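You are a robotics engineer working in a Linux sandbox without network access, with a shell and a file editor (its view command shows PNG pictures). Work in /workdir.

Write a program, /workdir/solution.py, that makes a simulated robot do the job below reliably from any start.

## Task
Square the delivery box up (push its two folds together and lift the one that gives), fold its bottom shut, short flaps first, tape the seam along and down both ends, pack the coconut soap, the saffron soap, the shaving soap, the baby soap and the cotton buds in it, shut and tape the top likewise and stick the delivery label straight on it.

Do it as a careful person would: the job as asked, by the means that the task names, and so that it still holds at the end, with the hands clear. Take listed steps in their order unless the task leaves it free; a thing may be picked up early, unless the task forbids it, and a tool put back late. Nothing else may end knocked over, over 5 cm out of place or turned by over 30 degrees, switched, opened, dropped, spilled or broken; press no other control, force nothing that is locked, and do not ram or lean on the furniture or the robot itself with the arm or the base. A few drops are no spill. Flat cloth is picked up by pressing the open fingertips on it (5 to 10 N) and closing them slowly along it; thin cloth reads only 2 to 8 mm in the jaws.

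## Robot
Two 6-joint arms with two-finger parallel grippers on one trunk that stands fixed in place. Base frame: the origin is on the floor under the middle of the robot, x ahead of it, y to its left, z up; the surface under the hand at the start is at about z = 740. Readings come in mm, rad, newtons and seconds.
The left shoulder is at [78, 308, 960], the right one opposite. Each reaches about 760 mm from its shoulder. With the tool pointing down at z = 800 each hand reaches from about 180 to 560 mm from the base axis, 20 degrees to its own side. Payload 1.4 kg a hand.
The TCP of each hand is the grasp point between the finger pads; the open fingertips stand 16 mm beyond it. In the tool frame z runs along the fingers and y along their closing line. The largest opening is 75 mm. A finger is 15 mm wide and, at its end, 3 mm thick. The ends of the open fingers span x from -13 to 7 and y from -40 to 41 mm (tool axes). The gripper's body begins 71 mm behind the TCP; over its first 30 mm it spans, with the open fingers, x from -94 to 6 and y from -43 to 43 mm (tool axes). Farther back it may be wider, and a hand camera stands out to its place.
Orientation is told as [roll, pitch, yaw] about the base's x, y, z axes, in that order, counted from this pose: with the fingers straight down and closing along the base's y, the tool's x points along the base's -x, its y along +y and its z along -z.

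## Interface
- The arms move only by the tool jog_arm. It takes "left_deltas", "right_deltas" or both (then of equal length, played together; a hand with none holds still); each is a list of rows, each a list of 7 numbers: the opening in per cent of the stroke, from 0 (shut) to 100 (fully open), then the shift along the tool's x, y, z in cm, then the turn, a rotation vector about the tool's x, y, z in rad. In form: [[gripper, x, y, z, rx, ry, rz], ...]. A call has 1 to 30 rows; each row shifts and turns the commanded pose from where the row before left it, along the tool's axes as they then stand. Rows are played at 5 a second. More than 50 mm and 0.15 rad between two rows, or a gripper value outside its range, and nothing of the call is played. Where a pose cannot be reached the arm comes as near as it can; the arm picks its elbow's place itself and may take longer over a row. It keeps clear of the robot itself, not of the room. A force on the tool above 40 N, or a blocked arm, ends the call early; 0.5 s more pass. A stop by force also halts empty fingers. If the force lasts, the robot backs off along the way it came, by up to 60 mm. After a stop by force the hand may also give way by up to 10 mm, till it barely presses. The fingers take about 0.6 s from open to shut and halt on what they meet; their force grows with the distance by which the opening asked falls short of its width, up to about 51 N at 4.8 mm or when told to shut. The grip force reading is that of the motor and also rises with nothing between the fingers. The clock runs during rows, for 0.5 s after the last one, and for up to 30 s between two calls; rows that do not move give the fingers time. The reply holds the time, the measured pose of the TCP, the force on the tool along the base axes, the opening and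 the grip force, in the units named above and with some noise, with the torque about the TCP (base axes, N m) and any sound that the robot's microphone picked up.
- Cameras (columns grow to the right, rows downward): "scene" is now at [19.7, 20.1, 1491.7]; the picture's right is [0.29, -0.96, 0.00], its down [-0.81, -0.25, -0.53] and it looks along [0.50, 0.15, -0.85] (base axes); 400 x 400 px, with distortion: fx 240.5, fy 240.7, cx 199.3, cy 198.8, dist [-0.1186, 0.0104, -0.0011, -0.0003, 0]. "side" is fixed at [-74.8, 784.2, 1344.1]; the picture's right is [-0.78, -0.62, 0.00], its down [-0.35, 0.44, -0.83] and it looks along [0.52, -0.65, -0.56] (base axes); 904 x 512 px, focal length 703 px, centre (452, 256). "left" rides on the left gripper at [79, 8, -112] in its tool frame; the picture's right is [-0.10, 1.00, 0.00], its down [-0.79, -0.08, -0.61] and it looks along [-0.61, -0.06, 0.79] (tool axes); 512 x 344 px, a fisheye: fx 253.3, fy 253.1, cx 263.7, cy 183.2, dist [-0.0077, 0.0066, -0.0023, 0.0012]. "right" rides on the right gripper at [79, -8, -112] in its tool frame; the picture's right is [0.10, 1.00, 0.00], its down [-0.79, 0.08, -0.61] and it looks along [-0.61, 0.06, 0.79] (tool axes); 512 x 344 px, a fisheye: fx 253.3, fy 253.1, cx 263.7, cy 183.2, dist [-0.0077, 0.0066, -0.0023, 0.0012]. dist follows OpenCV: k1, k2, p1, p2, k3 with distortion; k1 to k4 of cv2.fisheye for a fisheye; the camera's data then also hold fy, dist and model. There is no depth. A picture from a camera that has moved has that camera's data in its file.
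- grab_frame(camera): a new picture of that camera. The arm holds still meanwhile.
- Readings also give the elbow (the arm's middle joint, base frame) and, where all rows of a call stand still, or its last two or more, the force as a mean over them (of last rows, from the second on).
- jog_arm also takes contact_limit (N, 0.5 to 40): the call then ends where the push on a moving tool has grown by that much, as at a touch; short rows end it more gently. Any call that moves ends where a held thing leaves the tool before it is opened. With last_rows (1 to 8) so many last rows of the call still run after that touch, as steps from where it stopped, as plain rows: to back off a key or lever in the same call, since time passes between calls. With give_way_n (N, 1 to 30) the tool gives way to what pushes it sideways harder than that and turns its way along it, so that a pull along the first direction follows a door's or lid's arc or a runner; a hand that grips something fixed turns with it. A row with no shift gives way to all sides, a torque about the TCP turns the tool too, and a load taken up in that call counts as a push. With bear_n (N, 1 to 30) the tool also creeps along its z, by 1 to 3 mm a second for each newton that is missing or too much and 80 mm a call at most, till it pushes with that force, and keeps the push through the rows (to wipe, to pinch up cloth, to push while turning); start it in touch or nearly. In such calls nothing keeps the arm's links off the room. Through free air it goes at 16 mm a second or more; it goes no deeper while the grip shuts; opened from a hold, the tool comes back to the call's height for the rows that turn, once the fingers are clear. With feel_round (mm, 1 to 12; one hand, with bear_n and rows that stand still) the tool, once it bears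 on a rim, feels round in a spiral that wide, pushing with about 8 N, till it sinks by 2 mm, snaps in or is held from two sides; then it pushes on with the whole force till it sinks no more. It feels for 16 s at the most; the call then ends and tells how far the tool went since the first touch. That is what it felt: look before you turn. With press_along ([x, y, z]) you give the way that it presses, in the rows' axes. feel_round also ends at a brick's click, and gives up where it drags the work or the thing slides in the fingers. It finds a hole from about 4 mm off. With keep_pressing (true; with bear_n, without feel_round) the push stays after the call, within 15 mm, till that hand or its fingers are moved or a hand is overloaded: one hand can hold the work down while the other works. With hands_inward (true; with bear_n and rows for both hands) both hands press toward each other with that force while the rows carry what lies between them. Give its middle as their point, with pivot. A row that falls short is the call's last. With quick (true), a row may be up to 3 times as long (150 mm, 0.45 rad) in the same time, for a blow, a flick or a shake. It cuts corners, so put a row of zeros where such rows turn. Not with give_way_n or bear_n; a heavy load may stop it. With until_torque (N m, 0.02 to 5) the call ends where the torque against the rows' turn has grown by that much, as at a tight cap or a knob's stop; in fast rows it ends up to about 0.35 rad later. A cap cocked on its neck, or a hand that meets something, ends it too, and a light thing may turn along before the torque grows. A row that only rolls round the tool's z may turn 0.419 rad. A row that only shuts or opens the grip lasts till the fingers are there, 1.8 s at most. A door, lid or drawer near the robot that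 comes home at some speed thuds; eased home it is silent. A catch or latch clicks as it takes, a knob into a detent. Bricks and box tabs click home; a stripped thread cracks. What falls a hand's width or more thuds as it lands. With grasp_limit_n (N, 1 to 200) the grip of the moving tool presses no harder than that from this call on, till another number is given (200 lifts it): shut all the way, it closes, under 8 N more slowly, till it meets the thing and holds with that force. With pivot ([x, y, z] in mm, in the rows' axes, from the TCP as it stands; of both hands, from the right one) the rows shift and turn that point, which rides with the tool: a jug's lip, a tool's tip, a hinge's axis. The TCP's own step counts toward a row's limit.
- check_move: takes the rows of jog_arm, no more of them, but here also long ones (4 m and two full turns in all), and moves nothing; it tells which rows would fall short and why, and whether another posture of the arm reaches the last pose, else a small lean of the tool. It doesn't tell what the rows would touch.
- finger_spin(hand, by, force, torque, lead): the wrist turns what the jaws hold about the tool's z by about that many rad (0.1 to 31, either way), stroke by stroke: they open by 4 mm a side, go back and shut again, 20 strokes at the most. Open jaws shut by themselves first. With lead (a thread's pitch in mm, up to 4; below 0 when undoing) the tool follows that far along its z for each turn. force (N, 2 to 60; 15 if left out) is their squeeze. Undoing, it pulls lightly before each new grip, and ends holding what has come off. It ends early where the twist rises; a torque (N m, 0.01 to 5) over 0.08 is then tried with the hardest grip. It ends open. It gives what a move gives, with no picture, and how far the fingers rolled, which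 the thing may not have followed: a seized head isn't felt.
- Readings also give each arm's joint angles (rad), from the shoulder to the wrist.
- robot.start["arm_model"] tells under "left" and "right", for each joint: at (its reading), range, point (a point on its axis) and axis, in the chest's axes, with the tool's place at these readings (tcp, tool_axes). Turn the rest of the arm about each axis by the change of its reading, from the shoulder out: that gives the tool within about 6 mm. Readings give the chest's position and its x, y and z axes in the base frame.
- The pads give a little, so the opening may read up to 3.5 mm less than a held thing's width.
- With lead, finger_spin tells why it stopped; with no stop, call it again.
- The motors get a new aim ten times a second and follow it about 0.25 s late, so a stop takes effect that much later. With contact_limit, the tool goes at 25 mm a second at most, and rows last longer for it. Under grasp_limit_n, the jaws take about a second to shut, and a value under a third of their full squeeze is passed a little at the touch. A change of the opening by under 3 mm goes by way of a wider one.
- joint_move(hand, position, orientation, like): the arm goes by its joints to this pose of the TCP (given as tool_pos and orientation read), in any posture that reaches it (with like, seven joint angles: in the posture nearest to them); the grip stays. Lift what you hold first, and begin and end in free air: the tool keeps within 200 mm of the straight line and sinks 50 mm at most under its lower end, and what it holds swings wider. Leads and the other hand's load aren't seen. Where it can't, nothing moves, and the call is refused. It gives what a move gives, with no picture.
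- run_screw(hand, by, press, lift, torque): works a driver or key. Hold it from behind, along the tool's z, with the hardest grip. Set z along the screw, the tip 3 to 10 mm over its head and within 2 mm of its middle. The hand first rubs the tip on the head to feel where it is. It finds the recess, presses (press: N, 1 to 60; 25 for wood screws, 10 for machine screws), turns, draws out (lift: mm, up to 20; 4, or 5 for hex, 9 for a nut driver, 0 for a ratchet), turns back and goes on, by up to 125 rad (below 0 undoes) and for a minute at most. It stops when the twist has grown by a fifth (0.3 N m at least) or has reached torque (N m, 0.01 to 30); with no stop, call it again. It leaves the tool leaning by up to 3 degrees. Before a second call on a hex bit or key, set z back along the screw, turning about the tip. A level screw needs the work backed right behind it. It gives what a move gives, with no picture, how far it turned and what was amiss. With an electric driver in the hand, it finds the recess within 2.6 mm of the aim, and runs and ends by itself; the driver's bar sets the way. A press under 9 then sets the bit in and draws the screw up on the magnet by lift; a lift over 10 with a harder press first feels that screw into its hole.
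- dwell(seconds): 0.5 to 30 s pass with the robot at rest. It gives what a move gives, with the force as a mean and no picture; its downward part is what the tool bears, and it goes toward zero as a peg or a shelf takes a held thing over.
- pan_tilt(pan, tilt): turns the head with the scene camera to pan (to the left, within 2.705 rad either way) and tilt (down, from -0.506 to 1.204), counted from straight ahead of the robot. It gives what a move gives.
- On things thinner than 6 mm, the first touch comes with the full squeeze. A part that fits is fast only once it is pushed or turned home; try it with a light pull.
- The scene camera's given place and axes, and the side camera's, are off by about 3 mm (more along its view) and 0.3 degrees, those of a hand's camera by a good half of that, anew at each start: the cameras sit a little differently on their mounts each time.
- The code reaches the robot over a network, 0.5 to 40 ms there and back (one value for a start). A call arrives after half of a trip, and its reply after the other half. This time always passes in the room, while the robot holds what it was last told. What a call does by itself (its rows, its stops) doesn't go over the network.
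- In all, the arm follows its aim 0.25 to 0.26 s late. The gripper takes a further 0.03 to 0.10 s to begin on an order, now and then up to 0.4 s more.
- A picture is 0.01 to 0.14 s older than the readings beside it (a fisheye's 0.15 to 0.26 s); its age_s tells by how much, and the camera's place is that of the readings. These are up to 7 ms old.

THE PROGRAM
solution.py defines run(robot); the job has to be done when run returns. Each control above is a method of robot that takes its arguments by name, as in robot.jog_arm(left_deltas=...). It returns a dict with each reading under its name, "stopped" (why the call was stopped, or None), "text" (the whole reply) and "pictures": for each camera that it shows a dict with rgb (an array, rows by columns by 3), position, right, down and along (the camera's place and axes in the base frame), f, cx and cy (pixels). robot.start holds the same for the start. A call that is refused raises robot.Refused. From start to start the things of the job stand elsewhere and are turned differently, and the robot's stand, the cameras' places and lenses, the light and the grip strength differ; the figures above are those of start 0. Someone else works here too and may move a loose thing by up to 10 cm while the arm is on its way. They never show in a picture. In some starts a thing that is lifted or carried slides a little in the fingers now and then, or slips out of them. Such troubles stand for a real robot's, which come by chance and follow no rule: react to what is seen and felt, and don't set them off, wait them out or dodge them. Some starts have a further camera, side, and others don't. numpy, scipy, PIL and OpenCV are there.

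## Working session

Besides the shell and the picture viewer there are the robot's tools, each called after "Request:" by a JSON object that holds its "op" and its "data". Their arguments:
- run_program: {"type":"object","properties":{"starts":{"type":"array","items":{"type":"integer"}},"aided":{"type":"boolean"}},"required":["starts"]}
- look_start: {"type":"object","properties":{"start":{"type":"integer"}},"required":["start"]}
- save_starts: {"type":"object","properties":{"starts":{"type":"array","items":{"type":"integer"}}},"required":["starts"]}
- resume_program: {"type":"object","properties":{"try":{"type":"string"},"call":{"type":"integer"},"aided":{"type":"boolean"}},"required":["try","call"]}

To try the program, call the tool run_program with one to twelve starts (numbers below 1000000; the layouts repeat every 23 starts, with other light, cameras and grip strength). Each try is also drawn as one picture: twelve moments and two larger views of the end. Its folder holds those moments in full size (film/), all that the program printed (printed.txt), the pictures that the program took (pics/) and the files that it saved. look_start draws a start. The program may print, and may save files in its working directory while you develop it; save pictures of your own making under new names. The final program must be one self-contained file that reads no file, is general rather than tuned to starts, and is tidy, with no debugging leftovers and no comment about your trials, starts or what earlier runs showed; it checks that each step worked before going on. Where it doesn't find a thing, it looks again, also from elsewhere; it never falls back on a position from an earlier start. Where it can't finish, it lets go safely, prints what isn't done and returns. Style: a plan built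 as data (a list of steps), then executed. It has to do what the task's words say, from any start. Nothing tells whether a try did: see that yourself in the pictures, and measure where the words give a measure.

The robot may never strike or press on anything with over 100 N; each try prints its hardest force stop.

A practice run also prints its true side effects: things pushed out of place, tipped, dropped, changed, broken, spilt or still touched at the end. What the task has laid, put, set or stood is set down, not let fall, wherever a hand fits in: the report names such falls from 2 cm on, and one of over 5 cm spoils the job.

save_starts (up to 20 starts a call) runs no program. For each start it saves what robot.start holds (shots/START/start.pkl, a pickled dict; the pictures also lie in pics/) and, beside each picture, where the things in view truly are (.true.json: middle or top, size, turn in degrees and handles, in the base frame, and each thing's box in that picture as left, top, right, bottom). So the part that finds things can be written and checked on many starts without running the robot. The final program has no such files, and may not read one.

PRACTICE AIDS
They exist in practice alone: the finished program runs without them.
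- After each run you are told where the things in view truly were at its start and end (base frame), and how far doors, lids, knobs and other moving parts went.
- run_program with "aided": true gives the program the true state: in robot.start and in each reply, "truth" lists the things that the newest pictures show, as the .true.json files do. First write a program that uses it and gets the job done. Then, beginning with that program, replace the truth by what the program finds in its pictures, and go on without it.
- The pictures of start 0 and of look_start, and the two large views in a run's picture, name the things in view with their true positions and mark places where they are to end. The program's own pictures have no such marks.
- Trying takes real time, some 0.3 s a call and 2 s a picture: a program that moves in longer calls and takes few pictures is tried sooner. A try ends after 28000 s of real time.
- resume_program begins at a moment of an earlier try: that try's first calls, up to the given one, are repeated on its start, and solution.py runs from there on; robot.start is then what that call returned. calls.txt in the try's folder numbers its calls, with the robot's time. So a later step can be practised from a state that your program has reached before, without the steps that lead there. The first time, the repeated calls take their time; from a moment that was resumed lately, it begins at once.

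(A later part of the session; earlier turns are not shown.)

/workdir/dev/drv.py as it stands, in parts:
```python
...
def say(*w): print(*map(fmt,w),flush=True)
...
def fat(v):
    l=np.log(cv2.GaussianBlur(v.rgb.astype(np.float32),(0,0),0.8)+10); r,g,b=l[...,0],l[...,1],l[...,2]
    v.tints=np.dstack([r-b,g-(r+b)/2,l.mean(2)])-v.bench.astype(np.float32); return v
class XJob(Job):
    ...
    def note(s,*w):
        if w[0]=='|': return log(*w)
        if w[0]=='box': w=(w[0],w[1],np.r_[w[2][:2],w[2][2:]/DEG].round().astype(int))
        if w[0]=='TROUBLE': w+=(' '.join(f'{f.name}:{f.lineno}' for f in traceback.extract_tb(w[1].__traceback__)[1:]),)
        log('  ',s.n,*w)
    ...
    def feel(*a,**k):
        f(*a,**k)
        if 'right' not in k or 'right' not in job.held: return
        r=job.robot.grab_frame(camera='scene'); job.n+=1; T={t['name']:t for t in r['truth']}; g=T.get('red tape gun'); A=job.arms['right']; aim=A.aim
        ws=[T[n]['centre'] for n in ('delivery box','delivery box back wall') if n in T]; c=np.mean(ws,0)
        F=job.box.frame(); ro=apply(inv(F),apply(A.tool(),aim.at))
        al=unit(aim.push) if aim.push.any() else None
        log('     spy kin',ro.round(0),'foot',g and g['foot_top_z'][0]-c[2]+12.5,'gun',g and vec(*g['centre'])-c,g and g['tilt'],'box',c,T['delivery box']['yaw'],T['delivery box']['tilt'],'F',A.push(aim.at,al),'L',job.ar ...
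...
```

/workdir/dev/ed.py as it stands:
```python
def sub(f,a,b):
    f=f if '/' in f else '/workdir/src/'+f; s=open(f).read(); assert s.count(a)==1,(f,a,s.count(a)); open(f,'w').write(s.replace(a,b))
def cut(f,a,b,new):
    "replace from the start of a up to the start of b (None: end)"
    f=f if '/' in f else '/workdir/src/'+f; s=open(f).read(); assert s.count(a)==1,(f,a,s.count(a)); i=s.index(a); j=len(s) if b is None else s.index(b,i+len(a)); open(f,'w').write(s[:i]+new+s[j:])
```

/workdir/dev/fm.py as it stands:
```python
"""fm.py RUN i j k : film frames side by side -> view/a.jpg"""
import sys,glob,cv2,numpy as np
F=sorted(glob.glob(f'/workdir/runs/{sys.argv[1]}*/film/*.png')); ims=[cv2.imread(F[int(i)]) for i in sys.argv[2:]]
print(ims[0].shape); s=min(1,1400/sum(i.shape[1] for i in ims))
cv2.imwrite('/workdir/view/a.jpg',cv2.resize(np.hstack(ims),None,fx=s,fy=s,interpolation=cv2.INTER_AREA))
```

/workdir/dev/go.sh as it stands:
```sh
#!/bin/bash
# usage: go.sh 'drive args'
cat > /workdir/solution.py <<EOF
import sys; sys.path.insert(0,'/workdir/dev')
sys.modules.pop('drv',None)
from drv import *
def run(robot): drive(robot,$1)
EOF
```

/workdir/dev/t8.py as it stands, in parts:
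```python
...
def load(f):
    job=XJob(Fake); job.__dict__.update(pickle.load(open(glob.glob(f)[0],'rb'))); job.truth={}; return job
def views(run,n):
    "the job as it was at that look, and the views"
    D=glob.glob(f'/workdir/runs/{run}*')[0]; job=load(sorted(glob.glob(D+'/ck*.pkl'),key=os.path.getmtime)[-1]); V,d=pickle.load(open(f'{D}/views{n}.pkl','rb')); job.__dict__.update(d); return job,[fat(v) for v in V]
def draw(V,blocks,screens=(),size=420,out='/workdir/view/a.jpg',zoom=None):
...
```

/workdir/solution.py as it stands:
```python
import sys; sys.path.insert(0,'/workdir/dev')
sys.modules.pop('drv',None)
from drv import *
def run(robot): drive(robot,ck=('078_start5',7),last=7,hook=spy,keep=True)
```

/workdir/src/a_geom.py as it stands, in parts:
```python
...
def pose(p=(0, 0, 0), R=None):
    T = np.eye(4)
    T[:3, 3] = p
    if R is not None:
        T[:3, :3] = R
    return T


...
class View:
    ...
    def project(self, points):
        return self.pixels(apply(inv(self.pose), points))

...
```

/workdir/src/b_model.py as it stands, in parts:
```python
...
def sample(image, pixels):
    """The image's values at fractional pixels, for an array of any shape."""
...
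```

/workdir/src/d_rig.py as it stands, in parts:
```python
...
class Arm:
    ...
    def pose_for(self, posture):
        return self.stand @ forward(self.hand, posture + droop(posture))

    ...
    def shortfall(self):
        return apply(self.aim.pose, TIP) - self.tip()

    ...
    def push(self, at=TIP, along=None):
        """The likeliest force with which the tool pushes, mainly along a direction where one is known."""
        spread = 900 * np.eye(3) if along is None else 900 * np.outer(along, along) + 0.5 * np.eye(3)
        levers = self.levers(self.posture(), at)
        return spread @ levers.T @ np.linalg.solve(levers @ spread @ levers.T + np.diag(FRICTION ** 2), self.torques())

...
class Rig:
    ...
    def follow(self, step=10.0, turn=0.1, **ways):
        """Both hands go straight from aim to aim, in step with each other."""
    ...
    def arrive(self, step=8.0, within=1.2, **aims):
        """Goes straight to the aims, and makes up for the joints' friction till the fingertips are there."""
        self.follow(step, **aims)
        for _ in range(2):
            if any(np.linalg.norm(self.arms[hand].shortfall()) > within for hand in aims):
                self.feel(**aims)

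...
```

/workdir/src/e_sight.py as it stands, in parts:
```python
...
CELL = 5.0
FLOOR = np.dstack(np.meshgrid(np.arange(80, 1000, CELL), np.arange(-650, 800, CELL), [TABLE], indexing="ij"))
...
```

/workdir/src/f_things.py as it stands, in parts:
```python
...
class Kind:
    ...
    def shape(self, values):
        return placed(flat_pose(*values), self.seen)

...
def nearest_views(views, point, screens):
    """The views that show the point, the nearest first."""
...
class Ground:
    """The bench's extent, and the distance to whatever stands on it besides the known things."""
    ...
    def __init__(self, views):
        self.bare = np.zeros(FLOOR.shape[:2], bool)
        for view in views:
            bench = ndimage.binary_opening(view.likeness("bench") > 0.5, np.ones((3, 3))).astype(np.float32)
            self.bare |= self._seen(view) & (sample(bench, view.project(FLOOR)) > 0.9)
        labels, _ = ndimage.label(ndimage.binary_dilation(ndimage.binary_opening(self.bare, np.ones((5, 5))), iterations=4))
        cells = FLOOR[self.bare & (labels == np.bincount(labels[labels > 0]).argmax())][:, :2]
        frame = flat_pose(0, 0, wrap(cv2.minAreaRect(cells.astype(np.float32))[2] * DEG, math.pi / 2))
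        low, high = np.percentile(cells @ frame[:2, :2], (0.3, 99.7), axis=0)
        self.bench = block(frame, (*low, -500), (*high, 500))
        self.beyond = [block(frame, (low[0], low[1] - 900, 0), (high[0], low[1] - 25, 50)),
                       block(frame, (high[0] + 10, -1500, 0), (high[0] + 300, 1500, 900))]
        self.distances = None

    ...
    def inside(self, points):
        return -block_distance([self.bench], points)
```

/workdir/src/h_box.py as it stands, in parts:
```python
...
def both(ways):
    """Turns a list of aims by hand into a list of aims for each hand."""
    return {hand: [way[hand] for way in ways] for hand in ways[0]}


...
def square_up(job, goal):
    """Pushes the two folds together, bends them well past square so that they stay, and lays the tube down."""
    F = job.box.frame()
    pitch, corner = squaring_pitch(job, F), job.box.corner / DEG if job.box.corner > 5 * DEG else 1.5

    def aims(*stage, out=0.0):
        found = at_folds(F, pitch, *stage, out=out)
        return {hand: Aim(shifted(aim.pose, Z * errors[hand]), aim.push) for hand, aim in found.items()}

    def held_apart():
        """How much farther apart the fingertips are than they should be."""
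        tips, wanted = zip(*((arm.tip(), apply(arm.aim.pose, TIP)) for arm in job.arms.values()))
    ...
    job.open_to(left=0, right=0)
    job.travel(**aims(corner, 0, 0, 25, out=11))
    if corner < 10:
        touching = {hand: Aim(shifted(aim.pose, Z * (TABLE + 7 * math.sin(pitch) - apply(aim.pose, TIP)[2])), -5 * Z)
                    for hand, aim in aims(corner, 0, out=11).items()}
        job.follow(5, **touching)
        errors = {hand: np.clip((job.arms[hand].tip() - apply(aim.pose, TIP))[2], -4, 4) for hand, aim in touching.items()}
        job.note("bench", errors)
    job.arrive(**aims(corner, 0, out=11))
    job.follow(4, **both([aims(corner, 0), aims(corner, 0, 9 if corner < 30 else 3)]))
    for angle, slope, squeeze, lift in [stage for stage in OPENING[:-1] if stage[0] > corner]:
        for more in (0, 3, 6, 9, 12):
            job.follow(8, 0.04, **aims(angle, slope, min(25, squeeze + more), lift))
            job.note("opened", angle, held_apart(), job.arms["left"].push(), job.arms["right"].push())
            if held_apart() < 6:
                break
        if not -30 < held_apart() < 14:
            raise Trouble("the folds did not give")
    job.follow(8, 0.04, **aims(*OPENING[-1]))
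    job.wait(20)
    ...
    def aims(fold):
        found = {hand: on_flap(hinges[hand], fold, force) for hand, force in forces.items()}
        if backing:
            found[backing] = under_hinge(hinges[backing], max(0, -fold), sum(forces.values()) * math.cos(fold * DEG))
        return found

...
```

```bash
cd /workdir && cat runs/079*/log.txt | cut -c1-220
```

```text
STEP 7 call 227 t 457: tape the bottom seam down its far end 
   230 close look gun 0.89 (2.2 0.00) | err [0 1] 0 
   235 close look gun 0.74 (1.8 0.00) | err [0 -1] 0 
   240 close look gun 0.58 (1.9 0.00) | err [0 -3] 0 
   240 gun lean 4.0 
   242 gun gap 22 
   249 box 0.85 [-1 0 0 88] | err [2 0 1] f=53 r=88 b=53 l=88 c=89 
   249 hold gun 0.57 [0.70 0.15 1.7] [0.18 -1.4 -1.1] [0.29 0.95 0.72] 
   249 helper 60 [-1.4 36 41] 
     spy kin [140 13 201] foot 5.5 gun [161 4.5 152] 92 box [406 130 861] 3.0 90 F [-0.05 -0.69 -0.25] L [-1.2 0.05 1.3] 
     spy kin [140 15 203] foot 7.5 gun [162 4.5 154] 92 box [406 130 861] 3.0 90 F [-0.12 -0.84 -0.13] L [-0.80 0.07 0.81] 
     spy kin [139 14 198] foot 2.5 gun [161 4.5 149] 92 box [406 130 861] 3.0 90 F [-0.03 -0.92 -0.17] L [-0.46 -0.01 0.48] 
     spy kin [136 13 200] foot 4.5 gun [157 2.5 151] 92 box [406 130 861] 3.0 90 F [0.19 -0.37 -0.34] L [-0.33 -0.07 0.47] 
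     spy kin [137 13 203] foot 8.5 gun [158 3.5 154] 92 box [406 130 861] 3.0 90 F [0.08 -0.10 -0.11] L [-0.30 -0.01 0.48] 
     spy kin [106 1.0 13] foot 8.5 gun [158 6.0 154] 92 box [397 129 861] 4.0 90 F [-1.0 -0.40 -0.16] L [0.43 -0.09 0.82] 
     spy kin [105 0.00 12] foot 7.5 gun [158 8.5 152] 92 box [396 126 862] 6.0 90 F [-4.1 -0.70 -0.62] L [3.6 -0.06 1.2] | 7:1 
     spy kin [105 -1.0 12] foot 6.5 gun [157 8.5 152] 92 box [397 126 862] 6.0 90 F [-4.4 -0.74 -0.54] L [3.5 -0.09 1.3] | 7:1 
     spy kin [105 0.00 22] foot 18 gun [158 8.5 162] 92 box [396 126 861] 5.0 90 F [-4.2 -0.77 -0.73] L [3.9 -0.09 0.65] | 17:2 
     spy kin [106 1.0 22] foot 16 gun [157 8.5 162] 92 box [398 126 861] 5.0 90 F [-4.2 -1.3 -0.98] L [4.0 0.07 0.62] | 16:2 
     spy kin [105 -1.0 28] foot 22 gun [154 8.5 169] 91 box [398 126 861] 5.0 90 F [-4.5 -0.70 -0.04] L [4.0 0.30 0.63] | 22:2 
     spy kin [104 -0.00 33] foot 28 gun [152 8.5 174] 92 box [396 126 862] 5.0 90 F [-4.1 -0.77 0.01] L [4.2 0.37 0.18] | 28:2 
     spy kin [104 0.00 39] foot 32 gun [148 7.5 181] 92 box [396 126 863] 6.0 90 F [-4.2 -1.0 -0.19] L [4.1 0.57 0.01] | 34:3 
     spy kin [104 2.0 50] foot 40 gun [146 7.5 188] 92 box [397 128 865] 6.0 90 F [-4.2 -0.71 -0.59] L [3.9 0.62 0.29] 
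   cpu 3.6 
STEP 8 call 281 t 515: end 
```

```bash
cd /workdir && awk '/^STEP 1 /,/^STEP 3 /' runs/078_start2/log.txt | cut -c1-200 | head -50; awk '/^STEP 12 /,0' runs/078_start2/log.txt | cut -c1-170 | head -60; sed -n 88,104p runs/078_start2/calls.txt | cut -c1-150
```

```text
STEP 1 call 57 t 98: choose where to work 
   57 station taping 14 [429 94 0.05] 
   57 station folding 14 [353 47 88] 
   57 station packing 13 [400 110 70] 
   57 station laying 14 [362 63 -0.69] 
   57 station squaring 10 [356 66 0.35] 
   cpu 4.8 
STEP 2 call 57 t 98: make room 
   57 move saffron soap left 10 [-1.0 0.00 0.00 0.00] 7.2 <279 292 -150> 
   57 move saffron soap right 9.5 [0.11 4.1 0.01 -0.77] 4.7 <440 -227 -180> 
   60 close look saffron soap 0.95 (1.5 0.01) | err [-1 0] 1 
   63 close look saffron soap 0.95 (0.54 0.00) | err [-1 0] 1 
   67 close look saffron soap 0.90 (0.63 0.00) | err [-1 0] 1 
   76 move shaving soap left 10 [1.0 0.00 0.00 0.00] 6.7 <358 390 -76> 
   76 move shaving soap right 7.6 [-0.97 15 20 -0.46] 4.6 <474 -235 -74> 
   79 close look shaving soap 0.88 (1.3 0.01) | err [-1 1] 1 
   84 close look shaving soap 0.88 (0.20 0.01) | err [-2 1] 1 
   88 close look shaving soap 0.84 (1.5 0.00) | err [-1 2] 1 
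  ! 95 jog_arm stopped in row 2 (left hand): the force on the tool passed its limit at 40 N (the readings are from after the stop); the commanded pose is now the measured one [-0.01 0.16 0.06 -0.21 0.
   96 TROUBLE stopped in row 2 (left hand): the force on the tool passed its limit at 40 N (the readings are from after the stop); the commanded pose is now the measured one make_room:116 move_packet:
  ! 102 jog_arm stopped in row 2 (left hand): the force on the tool passed its limit at 41 N (the readings are from after the stop); the commanded pose is now the measured one [-0.01 0.14 0.08 -0.21 0
   103 TROUBLE stopped in row 2 (left hand): the force on the tool passed its limit at 41 N (the readings are from after the stop); the commanded pose is now the measured one recover:218 put_aside:166
   116 box 0.96 [1 2 0 3] | err [3 2 1] c=2 
   116 move baby soap left 9.5 [0.56 -0.22 -11 0.28] 6.2 <560 316 -89> 
   116 move baby soap right 8.5 [0.06 -0.19 -37 -0.00] 5.4 <439 -244 -116> 
   119 close look baby soap 0.93 (2.0 0.01) | err [-1 2] 1 
   123 close look baby soap 0.90 (1.8 0.00) | err [0 3] 1 
   128 close look baby soap 0.85 (0.59 0.00) | err [0 4] 1 
   cpu 6.8 
STEP 3 call 136 t 221: square the box up 
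STEP 12 call 460 t 791: pack the shaving soap 
   460 swing (1 28 28 28 29 11 -184 -473) left 
   478 box 0.88 [-1 2 0 88 -1 0 3 0] | err [2 2 -1] c=88 
   478 slot 3.5 8.0 [60 -39 -2.2 -12 0.33 11] 
   481 close look shaving soap 0.08 (11 0.08) 
   489 shaving soap 0.29 <404 485 74> 
   492 shaving soap 0.29 <503 432 -0> 
   495 shaving soap 0.29 <421 484 87> 
   499 shaving soap 0.29 <503 433 -0> 
   502 shaving soap 0.73 <324 356 169> | err [-2 2] 0 
   502 slot 0.81 6.6 [60 -39 -5.1 -9.8 2.6 12] 
   505 close look shaving soap 0.73 (1.2 0.01) | err [-3 1] 0 
   508 close look shaving soap 0.78 (0.58 0.02) | err [-3 2] 1 
   512 close look shaving soap 0.72 (0.73 0.01) | err [-4 2] 1 
   519 box 0.92 [0 -1 0 88] | err [1 1 -1] c=88 
   519 hold shaving soap 0.67 [-1.7 -0.48 3.3] [0.60 -2.0 0.12] [0.00 0.00 0.00] 
   535 box 0.92 [4 0 -1 88] | err [1 2 0] c=88 
   535 packed shaving soap 0.55 (8.3 0.02) <56 -31 -4> | err [1 2 0] c=88 
   cpu 22 
STEP 13 call 535 t 928: pack the coconut soap 
   535 slot 4.0 8.0 [51 42 0.00 11 0.00 1.0] 
   538 close look coconut soap 0.95 (1.5 0.00) | err [-2 1] 0 
   543 close look coconut soap 0.94 (0.37 0.00) | err [-2 0] 0 
   548 close look coconut soap 0.93 (0.62 0.00) | err [-2 0] 1 
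   555 box 0.92 [1 0 0 88] | err [2 2 0] c=88 
   555 hold coconut soap 1.0 [2.0 -0.44 0.60] [-0.05 0.57 -0.74] [0.00 0.00 0.00] 
   572 box 0.94 [-1 0 0 88] | err [1 2 -1] c=88 
   572 packed shaving soap 0.46 (4.7 0.03) <60 -33 -2> 
   572 packed coconut soap 0.94 (6.1 0.00) <47 37 -0> | err [1 2 -1] c=88 
   cpu 2.3 
STEP 14 call 572 t 974: pack the baby soap 
   572 slot -1.6 8.0 [47 2.0 6.1 0.20 -2.9 5.4] 
   575 close look baby soap 0.92 (6.6 0.01) | err [-2 5] 0 
   580 close look baby soap 0.94 (0.91 0.01) | err [-3 6] 0 
   585 close look baby soap 0.83 (0.84 0.01) | err [-2 6] 0 
   592 box 0.88 [0 -1 0 88] | err [1 2 -1] c=88 
   592 hold baby soap 1.0 [-2.0 -0.24 -1.1] [0.21 -0.04 -0.70] [0.00 0.00 0.00] 
  ! 602 jog_arm stopped in row 1 (left hand): the force on the tool passed its limit at 40 N (the readings are from after the stop); the commanded pose is now the measure
   603 TROUBLE stopped in row 1 (left hand): the force on the tool passed its limit at 40 N (the readings are from after the stop); the commanded pose is now the measured
   617 box 0.88 [1 1 0 87 -1 0 3 0] | err [2 2 -1] c=88 
   617 slot -1.6 8.0 [47 2.0 6.1 0.20 -2.9 5.4] 
   620 close look baby soap 0.00 (0.00 0.00) 
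   628 baby soap 0.44 <421 167 75> 
   631 baby soap 0.42 <400 148 77> 
   634 baby soap 0.42 <412 164 47> 
   637 baby soap 0.62 <408 160 67> | err [-5 2] 1 
   637 slot -1.6 -17 [47 2.0 6.1 0.20 -2.9 5.4] 
   637 TROUBLE the baby soap cannot be moved to a free place pack:235 reach_for:64 choose:231 move_packet:156 reach_for:64 choose:153 
   644 box 0.89 [0 0 1 88 -1 0 2 0] | err [0 2 -1] c=88 
   644 slot -1.6 -17 [47 2.0 6.1 0.20 -2.9 5.4] 
   644 TROUBLE the baby soap cannot be moved to a free place pack:235 reach_for:64 choose:231 move_packet:156 reach_for:64 choose:153 
   650 box 0.91 [1 0 0 88 -2 0 2 -3] | err [2 1 -1] c=88 
   650 slot -1.6 -18 [47 2.0 6.1 0.20 -2.9 5.4] 
   650 TROUBLE the baby soap cannot be moved to a free place pack:235 reach_for:64 choose:231 move_packet:156 reach_for:64 choose:153 
FAILED step 14 call 650: Trouble('the baby soap cannot be moved to a free place') attempt:228 pack:235 reach_for:64 choose:231 move_packet:156 reach_for:64 choose:153 
88 150.0 s grab_frame
89 151.0 s jog_arm
90 153.0 s jog_arm
91 156.9 s jog_arm
92 159.1 s jog_arm
93 160.0 s jog_arm
94 160.9 s jog_arm
95 161.9 s jog_arm
96 162.6 s joint_move
97 163.3 s jog_arm
98 164.9 s jog_arm
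99 167.1 s jog_arm
100 168.0 s jog_arm
101 168.9 s jog_arm
102 170.1 s jog_arm
103 170.8 s joint_move
104 171.6 s jog_arm
```

```bash
cd /workdir && awk '/^STEP 1 /,0' runs/078_start6/log.txt | grep -v "close look" | cut -c1-170 | head -64; cat runs/078_start13/log.txt | cut -c1-150 | head -30
```

```text
STEP 1 call 56 t 98: choose where to work 
   56 station taping 13 [474 14 -6.8] 
   56 station folding 1.9 [436 71 86] 
   56 station packing 12 [449 135 81] 
   56 station laying 15 [451 90 -0.07] 
   56 station squaring 6.4 [510 89 -13] 
   cpu 5.5 
STEP 2 call 56 t 98: make room 
   56 move coconut soap left 10 [1.0 0.00 0.00 0.00] 6.9 <434 398 -130> 
   56 move coconut soap right 7.1 [0.88 -9.1 -50 0.35] 4.8 <425 -223 122> 
   76 move shaving soap left 10 [-1.0 0.00 0.00 0.00] 7.4 <527 380 74> 
   96 move baby soap left 7.5 [-0.94 -17 -16 -1.5] 5.8 <514 484 -97> 
   cpu 4.8 
STEP 3 call 118 t 194: square the box up 
   123 box 0.97 [-1 1 0 3] | err [-1 2 2] c=2 
   133 box 0.96 [2 0 0 3] | err [1 2 2] c=2 
   135 bench (1.1 2.2) 
   140 opened 10 -224 [-0.27 0.76 1.5] [-0.13 0.26 0.72] 
   140 TROUBLE the folds did not give square_box:130 square_up:102 
   146 box 0.96 [-10 -52 5 -9] | err [2 0 0] c=2 
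   151 box 0.97 [-1 0 0 2] | err [1 0 0] c=2 
   161 box 0.97 [1 -2 0 2] | err [2 2 0] c=2 
   163 bench (0.92 2.2) 
   168 opened 10 -222 [-0.27 0.48 0.80] [0.02 0.56 0.32] 
   168 TROUBLE the folds did not give square_box:130 square_up:102 
   174 box 0.96 [-11 -48 3 2] | err [2 1 0] c=2 
   179 box 0.98 [-1 0 0 2] | err [1 1 0] c=2 
   189 box 0.96 [3 -2 0 2] | err [2 1 0] c=2 
   191 bench (0.87 2.4) 
   196 opened 10 -225 [-0.27 -0.11 0.15] [-0.32 0.03 0.56] 
   196 TROUBLE the folds did not give square_box:130 square_up:102 
   202 box 0.96 [-10 -45 3 2] | err [1 1 0] c=2 
   207 box 0.97 [-1 0 0 2] | err [1 1 0] c=2 
   217 box 0.98 [3 -1 -1 2] | err [1 1 0] c=2 
   219 bench (0.82 2.3) 
   224 opened 10 -222 [-0.12 -0.21 0.57] [-0.18 -0.02 0.67] 
   224 TROUBLE the folds did not give square_box:130 square_up:102 
FAILED step 3 call 224: Trouble('the folds did not give') attempt:228 square_box:130 square_up:102 

STEP 0 call 0 t 0: find the things | err [0 0 0] 
   30 box 0.96 [0 0 0 2] 
   30 left 0.90 [0.46 1.4 -0.61 3.1 -1.2 -0.36] 
   57 box 0.96 [0 0 0 2] 
   57 right 0.95 [0.73 1.2 -0.05 -2.4 -2.3 1.5] 
   57 feeder 0.88 <508 -238 -26> | err [2 -3] -1 
   57 gun 0.92 <764 -170 -74> 
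   57 coconut soap 0.22 <975 -340 13> 
   60 coconut soap 0.22 <975 -340 13> 
   63 coconut soap 0.22 <975 -340 13> 
   66 coconut soap 0.35 <809 238 91> 
   69 coconut soap 0.35 <809 238 91> 
   72 coconut soap 0.00 <0 0 0> 
   75 coconut soap 0.37 <937 29 -1> 
   75 coconut soap 0.37 <937 29 -1> 
   79 coconut soap 0.34 <938 31 -3> 
   79 coconut soap 0.34 <938 31 -3> 
   83 coconut soap 0.34 <938 31 -3> 
   83 coconut soap 0.34 <938 31 -3> 
   87 coconut soap 0.34 <938 31 -3> 
   87 TROUBLE the coconut soap is nowhere to be seen survey:264 locate:204 
   118 box 0.96 [0 0 0 2] 
   118 left 0.94 [0.59 1.4 -0.77 3.3 -1.2 -0.17] 
   145 box 0.96 [0 0 0 2] | err [0 0 0] 
   145 right 0.96 [0.80 1.3 -0.03 -2.6 -2.4 1.4] 
   145 feeder 0.82 <506 -240 -25> | err [0 -5] 0 
   145 gun 0.93 <761 -170 -74> 
   145 coconut soap 0.11 <995 -198 30> 
   148 coconut soap 0.38 <810 237 92> 
```

```bash
cd /workdir && for s in 1 2 3 5; do awk '/^STEP 3 /,/^STEP 4 /' runs/078_start$s/log.txt | grep -E "bench|opened (10|20) " | cut -c1-100; done; python3 dev/fm.py 078_start6 5 7
```

```text
   116 bench (1.1 1.3) 
   121 opened 10 5.6 [0.03 -21 1.2] [0.22 20 1.3] 
   122 opened 20 5.8 [-0.02 -19 3.0] [0.31 20 -3.4] 
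   153 bench (0.93 2.4) 
   158 opened 10 2.7 [0.34 -21 0.88] [0.25 20 0.25] 
   159 opened 20 7.0 [0.29 -19 1.9] [-0.20 19 -2.1] 
   160 opened 20 5.8 [0.35 -22 2.2] [-0.20 22 -2.4] 
   138 bench (1.7 0.78) 
   143 opened 10 2.5 [1.8 -21 0.32] [-1.1 19 1.8] 
   144 opened 20 3.6 [1.9 -19 1.2] [-0.94 19 -1.6] 
   137 bench (-0.22 1.9) 
   142 opened 10 1.9 [-0.04 -20 1.9] [0.05 19 1.4] 
   143 opened 20 1.2 [-0.04 -19 2.8] [-0.06 19 -4.4] 
(400, 640, 3)
```

View /workdir/view/a.jpg

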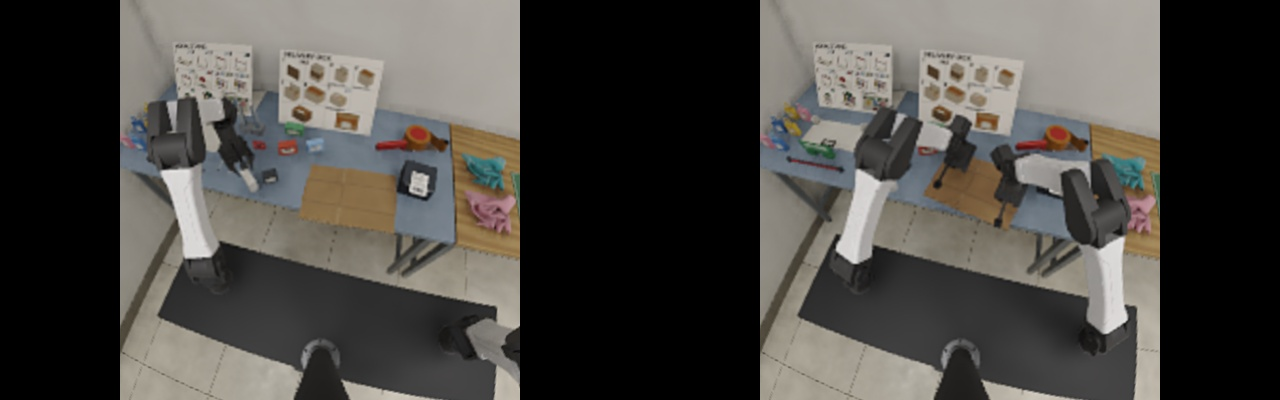

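```bash
cd /workdir
export PYTHONPATH=dev; python3 - <<'EOF'
from ed import *
sub('src/h_box.py','''    job.follow(4, **both([aims(corner, 0), aims(corner, 0, 9 if corner < 30 else 3)]))
''','''    for squeeze in (0, 3, 6, 9, 13, 17, 21) if corner < 10 else (0, 3):
        job.follow(4, **aims(corner, 0, squeeze))
        job.note("squeeze", pitch / DEG, squeeze, [-arm.shortfall() for arm in job.arms.values()], [arm.push() for arm in job.arms.values()])
''')
EOF
dev/go.sh "ck=('078_start6',3),last=3"
```

```text
(no output)
```

Request:
{"op": "resume_program", "data": {"try": "078_start6", "call": 118, "aided": true}}

```text
start 6: the program ran to its end; ended at 237 s after 28 calls; force stops 0; side effects: none; picture: runs/080_start6/film.png
truly, at the start (base frame, mm): delivery box middle [465.0, 90.0, 742.0], turned -86.0 degrees; coconut soap middle [461.0, 246.0, 766.0], turned 20.0 degrees; delivery box inside top [420.0, 87.0, 813.0], turned -86.0 degrees; saffron soap middle [621.0, 308.0, 766.0], turned 115.0 degrees; shaving soap middle [473.0, 329.0, 760.0], turned 120.0 degrees; baby soap middle [661.0, 202.0, 764.0], turned -60.0 degrees; cotton buds middle [734.0, 313.0, 762.0], turned 89.0 degrees; delivery label middle [538.0, -210.0, 815.0], turned -96.0 degrees; delivery box back bottom flap middle [388.0, -55.0, 751.0], turned to 0.0 degrees (shut 90.0, open 0.0); delivery box front bottom flap middle [379.0, 84.0, 742.0], turned to 0.0 degrees (shut 90.0, open 0.0); delivery box left bottom flap middle [381.0, 114.0, 748.0], turned to 0.0 degrees (shut 90.0, open 0.0); delivery box back wall middle [474.0, -50.0, 751.0], turned to 178.0 degrees (shut 90.0, open 0.0); delivery box left wall middle [463.0, 120.0, 748.0], turned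 to 2.0 degrees (shut 90.0, open 0.0); delivery box back top flap middle [560.0, -44.0, 751.0], turned to 0.0 degrees (shut 90.0, open 0.0); delivery box left top flap middle [545.0, 125.0, 748.0], turned to 0.0 degrees (shut 90.0, open 0.0); delivery box front top flap middle [551.0, 95.0, 742.0], turned to 0.0 degrees (shut 90.0, open 0.0)
truly, at the end (base frame, mm): delivery box middle [512.0, 112.0, 742.0], turned -100.0 degrees; coconut soap middle [433.0, 398.0, 766.0], turned 50.0 degrees; delivery box inside top [468.0, 120.0, 813.0], turned -100.0 degrees; saffron soap middle [621.0, 308.0, 766.0], turned 115.0 degrees; shaving soap middle [524.0, 381.0, 760.0], turned 74.0 degrees; baby soap middle [513.0, 482.0, 767.0], turned 82.0 degrees; cotton buds middle [734.0, 313.0, 762.0], turned 89.0 degrees; delivery label middle [538.0, -210.0, 815.0], turned -96.0 degrees; delivery box left wall middle [517.0, 141.0, 748.0], turned to 2.0 degrees (shut 90.0, open 0.0); delivery box left bottom flap middle [436.0, 156.0, 748.0], turned to 0.0 degrees (shut 90.0, open 0.0); delivery box front bottom flap middle [427.0, 127.0, 742.0], turned to 0.1 degrees (shut 90.0, open 0.0); delivery box back wall middle [488.0, -26.0, 751.0], turned to 178.0 degrees (shut 90.0, open 0.0); delivery box left top flap middle [599.0, 127.0, 748.0], turned to 0.0 degrees (shut 90.0, open 0.0); delivery box front top flap middle [597.0, 97.0, 742.0], turned to 0.1 degrees (shut 90.0, open 0.0); delivery box back bottom flap middle [403.0, -11.0, 751.0], turned to 0.0 degrees (shut 90.0, open 0.0); delivery box back top flap middle [573.0, -41.0, 751.0], turned to 0.0 degrees (shut 90.0, open 0.0)
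truly, parts that move: delivery box back bottom flap turns from 90 (shut) to 0 (open) degrees: 0 at the start, 0 to 0 on the way, 0 at the end; delivery box front bottom flap turns from 90 (shut) to 0 (open) degrees: 0 at the start, 0 to 0.1 on the way, 0.1 at the end; delivery box left bottom flap turns from 90 (shut) to 0 (open) degrees: 0 at the start, 0 to 0 on the way, 0 at the end; delivery box back wall turns from 90 (shut) to 0 (open) degrees: 178 at the start, 178 to 178 on the way, 178 at the end; delivery box left wall turns from 90 (shut) to 0 (open) degrees: 2 at the start, 2 to 2 on the way, 2 at the end; delivery box back top flap turns from 90 (shut) to 0 (open) degrees: 0 at the start, 0 to 0 on the way, 0 at the end; delivery box left top flap turns from 90 (shut) to 0 (open) degrees: 0 at the start, 0 to 0 on the way, 0 at the end; delivery box front top flap turns from 90 (shut) to 0 (open) degrees: 0 at the start, 0 to 0.1 on the way, 0.1 at the end
FAILED step 3 call 146:
```

```bash
cd /workdir && cat runs/080*/log.txt | cut -c1-220
```

```text
STEP 3 call 118 t 194: square the box up 
   123 box 0.97 [-1 1 0 3] | err [-1 2 3] c=2 
   133 box 0.97 [1 -2 1 3] | err [1 3 3] c=2 
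   135 bench (1.3 2.9) 
   139 squeeze 5.0 0 ([0.33 4.8 -2.2] [0.11 -1.8 3.7]) ([0.15 -0.28 0.28] [-0.10 0.67 -1.3]) 
   140 squeeze 5.0 3 ([-5.6 -15 -1.5] [6.3 14 9.5]) ([-0.20 -0.38 1.1] [0.24 0.91 -1.2]) 
   141 squeeze 5.0 6 ([-13 -33 1.6] [10 33 15]) ([-0.25 -0.02 0.91] [-0.06 0.54 -0.10]) 
   142 squeeze 5.0 9 ([-20 -51 6.3] [16 48 21]) ([-0.14 -0.41 0.61] [-0.11 0.40 0.29]) 
   143 squeeze 5.0 13 ([-29 -74 13] [20 74 35]) ([-0.27 0.06 0.34] [-0.16 0.03 0.54]) 
   144 squeeze 5.0 17 ([-40 -96 18] [25 96 50]) ([-0.41 0.14 0.82] [-0.01 0.62 0.15]) 
   145 squeeze 5.0 21 ([-48 -118 29] [23 120 65]) ([-0.56 -0.08 -0.05] [-0.31 -0.25 0.79]) 
   146 opened 10 -231 [-0.03 0.05 0.54] [-0.22 -0.62 0.52] 
   146 TROUBLE the folds did not give square_box:130 square_up:104 
FAILED step 3 call 146: Trouble('the folds did not give') attempt:228 square_box:130 square_up:104 
```

```bash
cd /workdir && export PYTHONPATH=dev OMP_NUM_THREADS=1 OPENBLAS_NUM_THREADS=1; python3 - <<'EOF'
from ed import *
sub('src/h_box.py','''    job.arrive(**aims(corner, 0, out=11))
    for squeeze in (0, 3, 6, 9, 13, 17, 21) if corner < 10 else (0, 3):
        job.follow(4, **aims(corner, 0, squeeze))
''','''    for out in (11, 2):
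        job.arrive(4, **aims(corner, 0, out=out))
    job.feel(4, **aims(corner, 0, out=-5))
    for squeeze in (2, 5, 10) if corner < 30 else (2,):
        job.feel(4, **aims(corner, 0, squeeze, out=-4))
''')
sub('src/h_box.py','job.box.corner > 5 * DEG else 1.5','job.box.corner > 5 * DEG else 0.6')
from t8 import *
D='runs/078_start13/'
ns=sorted(int(f[5:-4]) for f in os.listdir(D) if f.startswith('views')); print(ns[:24])
job,_=views('078_start13',57)
V=[fat(v) for n in ns if n<=57 for v in pickle.load(open(D+f'views{n}.pkl','rb'))[0]]
p=vec(473,356,766); print(job.ground.inside(p), job.ground.bench, job.box.pose[:3,3])
S=nearest_views(V,p,[]); print(len(S),[v.camera for v in S])
draw(S[:2]+[V[0]],KINDS['coconut soap'].shape((473,356,0)),size=400,zoom=2)
EOF
```

```text
Traceback (most recent call last):
  File "<stdin>", line 12, in <module>
  File "/workdir/dev/t8.py", line 3, in <module>
    import drv; from drv import *
    ^^^^^^^^^^
  File "/workdir/dev/drv.py", line 4, in <module>
    from l_plan import *
  File "/workdir/src/l_plan.py", line 1, in <module>
    from k_label import *
  File "/workdir/src/k_label.py", line 1, in <module>
    from j_tape import *
  File "/workdir/src/j_tape.py", line 1, in <module>
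    from i_goods import *
  File "/workdir/src/i_goods.py", line 1, in <module>
    from h_box import *
  File "/workdir/src/h_box.py", line 1, in <module>
    from g_job import *
  File "/workdir/src/g_job.py", line 1, in <module>
    from f_things import *
  File "/workdir/src/f_things.py", line 1, in <module>
    from e_sight import *
  File "/workdir/src/e_sight.py", line 1, in <module>
    from d_rig import *
  File "/workdir/src/d_rig.py", line 1, in <module>
    from c_body import *
  File "/workdir/src/c_body.py", line 1, in <module>
    from b_model import *
  File "/workdir/src/b_model.py", line 1, in <module>
    from a_geom import *
  File "/workdir/src/a_geom.py", line 4, in <module>
    import cv2
ModuleNotFoundError: No module named 'cv2'
```

View /workdir/view/a.jpg

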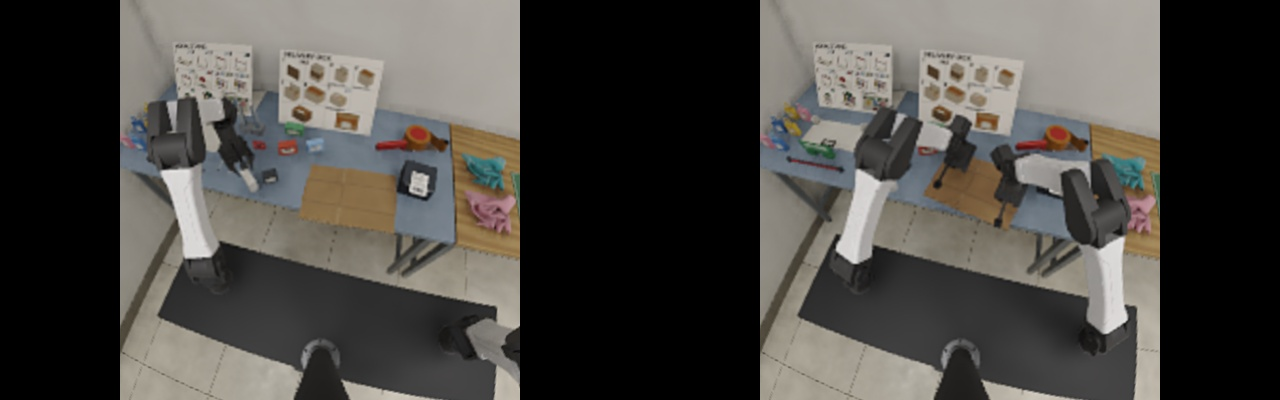

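```bash
cd /workdir && cat > dev/py <<'EOF'
#!/bin/bash
export PYTHONPATH=/workdir/dev:$PYTHONPATH OMP_NUM_THREADS=1 OPENBLAS_NUM_THREADS=1
exec python3 "$@"
EOF
chmod +x dev/py; dev/py - <<'EOF'
from t8 import *
D='runs/078_start13/'
ns=sorted(int(f[5:-4]) for f in os.listdir(D) if f.startswith('views')); print(ns[:24])
job,_=views('078_start13',60)
V=[fat(v) for n in ns if n<=57 for v in pickle.load(open(D+f'views{n}.pkl','rb'))[0]]
p=vec(473,356,766); G=Ground(V[:1]); say(G.inside(p), G.bench, job.box.pose[:3,3])
S=nearest_views(V,p,[]); print(len(S),[v.camera for v in S])
draw(S[:2]+[V[0]],KINDS['coconut soap'].shape((473,356,0)),size=400,zoom=2)
EOF
```

```text
[3, 6, 9, 12, 15, 18, 21, 24, 27, 30, 34, 37, 40, 43, 46, 49, 52, 55, 57, 60, 63, 66, 69, 72]
-69 (<685 -39 0> [305 326 500]) [479 62 746]
8 ['right', 'left', 'right', 'right', 'left', 'scene', 'scene', 'scene']
```

View /workdir/view/a.jpg

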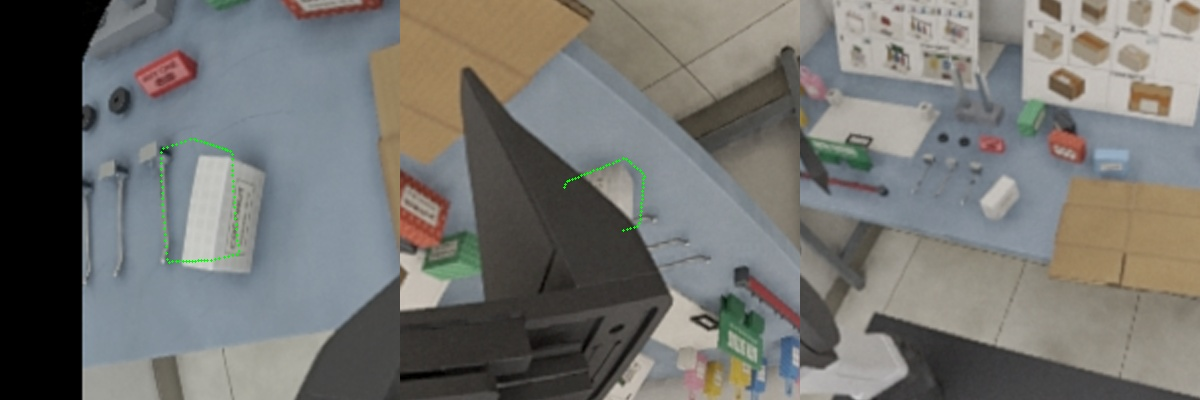

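```bash
cd /workdir && dev/py - <<'EOF'
from ed import *
sub('src/f_things.py','np.ones((5, 5))), iterations=4))','np.ones((5, 5))), iterations=14))')
sub('src/f_things.py','''        labels, _ = ndimage.label(ndimage.binary_dilation(ndimage.binary_opening(self.bare, np.ones((5, 5))), iterations=14))
        cells = FLOOR[self.bare & (''','''        broad = ndimage.binary_opening(self.bare, np.ones((5, 5)))
        labels, _ = ndimage.label(ndimage.binary_dilation(broad, iterations=14))
        cells = FLOOR[broad & (''')
from t8 import *
ims=[]
for s in (2,6,13,1,3,5):
    D=f'runs/078_start{s}/'
    ns=sorted(int(f[5:-4]) for f in os.listdir(D) if f.startswith('views'))
    V=[fat(v) for n in ns if n<=57 for v in pickle.load(open(D+f'views{n}.pkl','rb'))[0]]
    G=Ground(V[:1]); say(s,G.bench)
    if s in (2,6):
        job=load(D+'ck1.pkl'); say(job.ground.bench)
        for v in V:
            if v.camera in SIDE: a=job.arms[v.camera]; v.pose=a.pose_for(v.angles+a.zeros)@v.mount@a.camera_seat
        x0=job.ground.bench[0][0,3]-job.ground.bench[1][0]
        P=np.dstack(np.meshgrid(np.arange(x0+450,x0-30,-1.),np.arange(700,150,-1.),[TABLE],indexing='ij'))
        im=sample(V[0].rgb,V[0].project(P)).copy(); top=ndimage.map_coordinates(job.ground.top,np.moveaxis(P-FLOOR[0,0],-1,0)[:2]/CELL,order=0)
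        for lv,c in ((0,(255,255,0)),(50,(255,0,0))):
            m=top>lv; im[m&~ndimage.binary_erosion(m)]=c
        for q in ([(358,390),(324,356)] if s==2 else [(514,484)]): cv2.circle(im,(int(700-q[1]),int(x0+450-q[0])),6,(0,255,0),2)
        ims.append(im[:480])
cv2.imwrite('view/a.jpg',np.hstack(ims)[...,::-1])
EOF
```

```text
2 (<492 191 1> [286 594 500])
(<480 193 1> [301 599 500])
6 (<685 208 0> [305 578 500])
(<680 207 0> [310 578 500])
13 (<682 212 0> [302 572 500])
1 (<588 235 0> [302 550 500])
3 (<576 232 0> [302 552 500])
5 (<500 235 0> [295 550 500])
```

View /workdir/view/a.jpg

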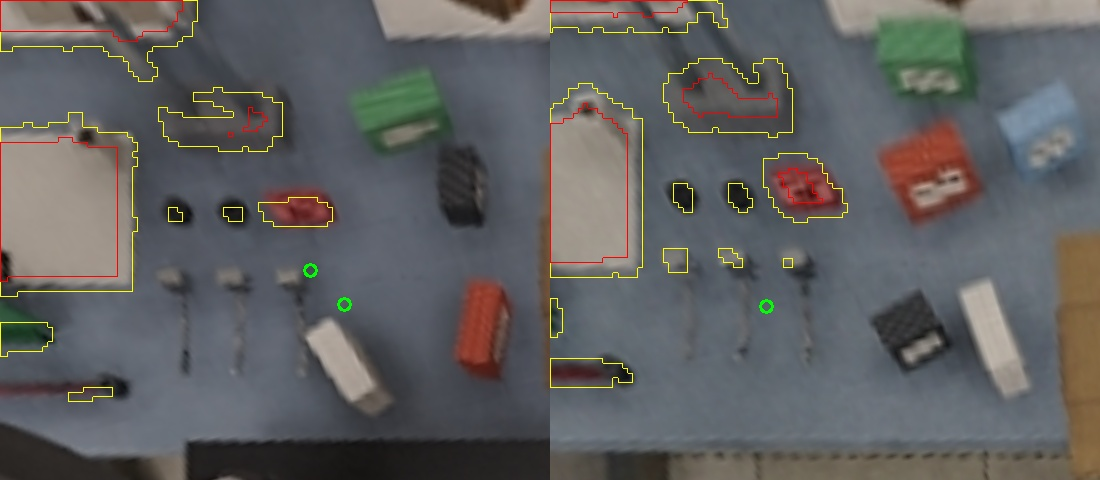

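```bash
cd /workdir && ls /tmp/sv*.pkl /tmp/sc*.pkl | tr '\n' ' '; cat dev/t1.py | head -20; grep -l "sc{k}" dev/*.py; dev/py - <<'EOF'
from t8 import *
ims=[]
for s in (2,6,13,1,3,5):
    D=f'runs/078_start{s}/'
    ns=sorted(int(f[5:-4]) for f in os.listdir(D) if f.startswith('views'))
    V=[fat(v) for n in ns if n<=57 for v in pickle.load(open(D+f'views{n}.pkl','rb'))[0]]
    v=V[0]; G=Ground(V[:1])
    t=v.tints; d=np.abs(t-np.dstack([ndimage.median_filter(t[...,i],9) for i in range(3)]))
    m=(d/(0.07,0.07,0.07)).max(-1).astype(np.float32)
    x0=G.bench[0][0,3]-G.bench[1][0]
    P=np.dstack(np.meshgrid(np.arange(x0+480,x0-20,-2.),np.arange(750,-400,-2.),[TABLE],indexing='ij'))
    im=sample(v.rgb,v.project(P)).copy(); mm=sample(m,v.project(P)); im[mm>1]=(255,255,0); im[mm>1.5]=(255,0,0)
    ims.append(im[:250])
cv2.imwrite('view/a.jpg',np.vstack([np.hstack(ims[i:i+2]) for i in (0,2,4)])[...,::-1])
EOF
```

```text
/tmp/sc0.pkl /tmp/sc13.pkl /tmp/sc16.pkl /tmp/sc18.pkl /tmp/sc2.pkl /tmp/sc21.pkl /tmp/sc22.pkl /tmp/sc3.pkl /tmp/sc5.pkl /tmp/sc6.pkl /tmp/sc7.pkl /tmp/sc9.pkl /tmp/sv0.pkl /tmp/sv13.pkl /tmp/sv16.pkl /tmp/sv18.pkl /tmp/sv2.pkl /tmp/sv21.pkl /tmp/sv22.pkl /tmp/sv3.pkl /tmp/sv5.pkl /tmp/sv6.pkl /tmp/sv7.pkl /tmp/sv9.pkl import sys,time; sys.path.insert(0,'/workdir/dev')
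from sv import *
from e_sight import *
LYING=pose((0,0,6.3),np.column_stack([-Y,Z,-X]))
flat=lambda v:list(carton(flat_pose(*v)@LYING,FLAT).values())
class R: pass
out={}
for k in KS:
    t=time.time(); S=survey(k); V=[]; bench={}
    for e in S:
        R.arms=e['arms']; Arm.camera_seat=np.eye(4); v=Sight(e['pic'],R,e['cam'],bench.get(e['cam'])); bench[e['cam']]=v.bench; V.append(v)
    t1=time.time()
    sc,b=search(V[:1],flat,[np.r_[p,a*DEG] for p in patches(V[:1],'card',10,200,2,True) for a in range(-42,43,6)],'card',within=42)
    b,sh=settle(V[:1],flat,b,vec(30,30,.3),'card'); l=LAY[k]['box']; t2=time.time()
    print(k,'box',round(sc,2),round(sh,2),(b-(l[0],l[1],(l[2]+90)*DEG))/(1,1,DEG))
    for h in SIDE:
        a=R.arms[h]; W=[v for v in V if v.camera==h]; sh=calibrate(a,W,flat(b)); B=pose(arm_base(h)); D=inv(B)@a.stand@B
        print('  ',h,round(sh,2),a.zeros/DEG,D[:3,3],rotvec(D)/DEG,a.camera_seat[:3,3],rotvec(a.camera_seat)/DEG)
    print('   time',round(t1-t,1),round(t2-t1,1),round(time.time()-t2,1))
    for v in V: v.likenesses={}
dev/t6.py
dev/t7.py
dev/t8.py
```

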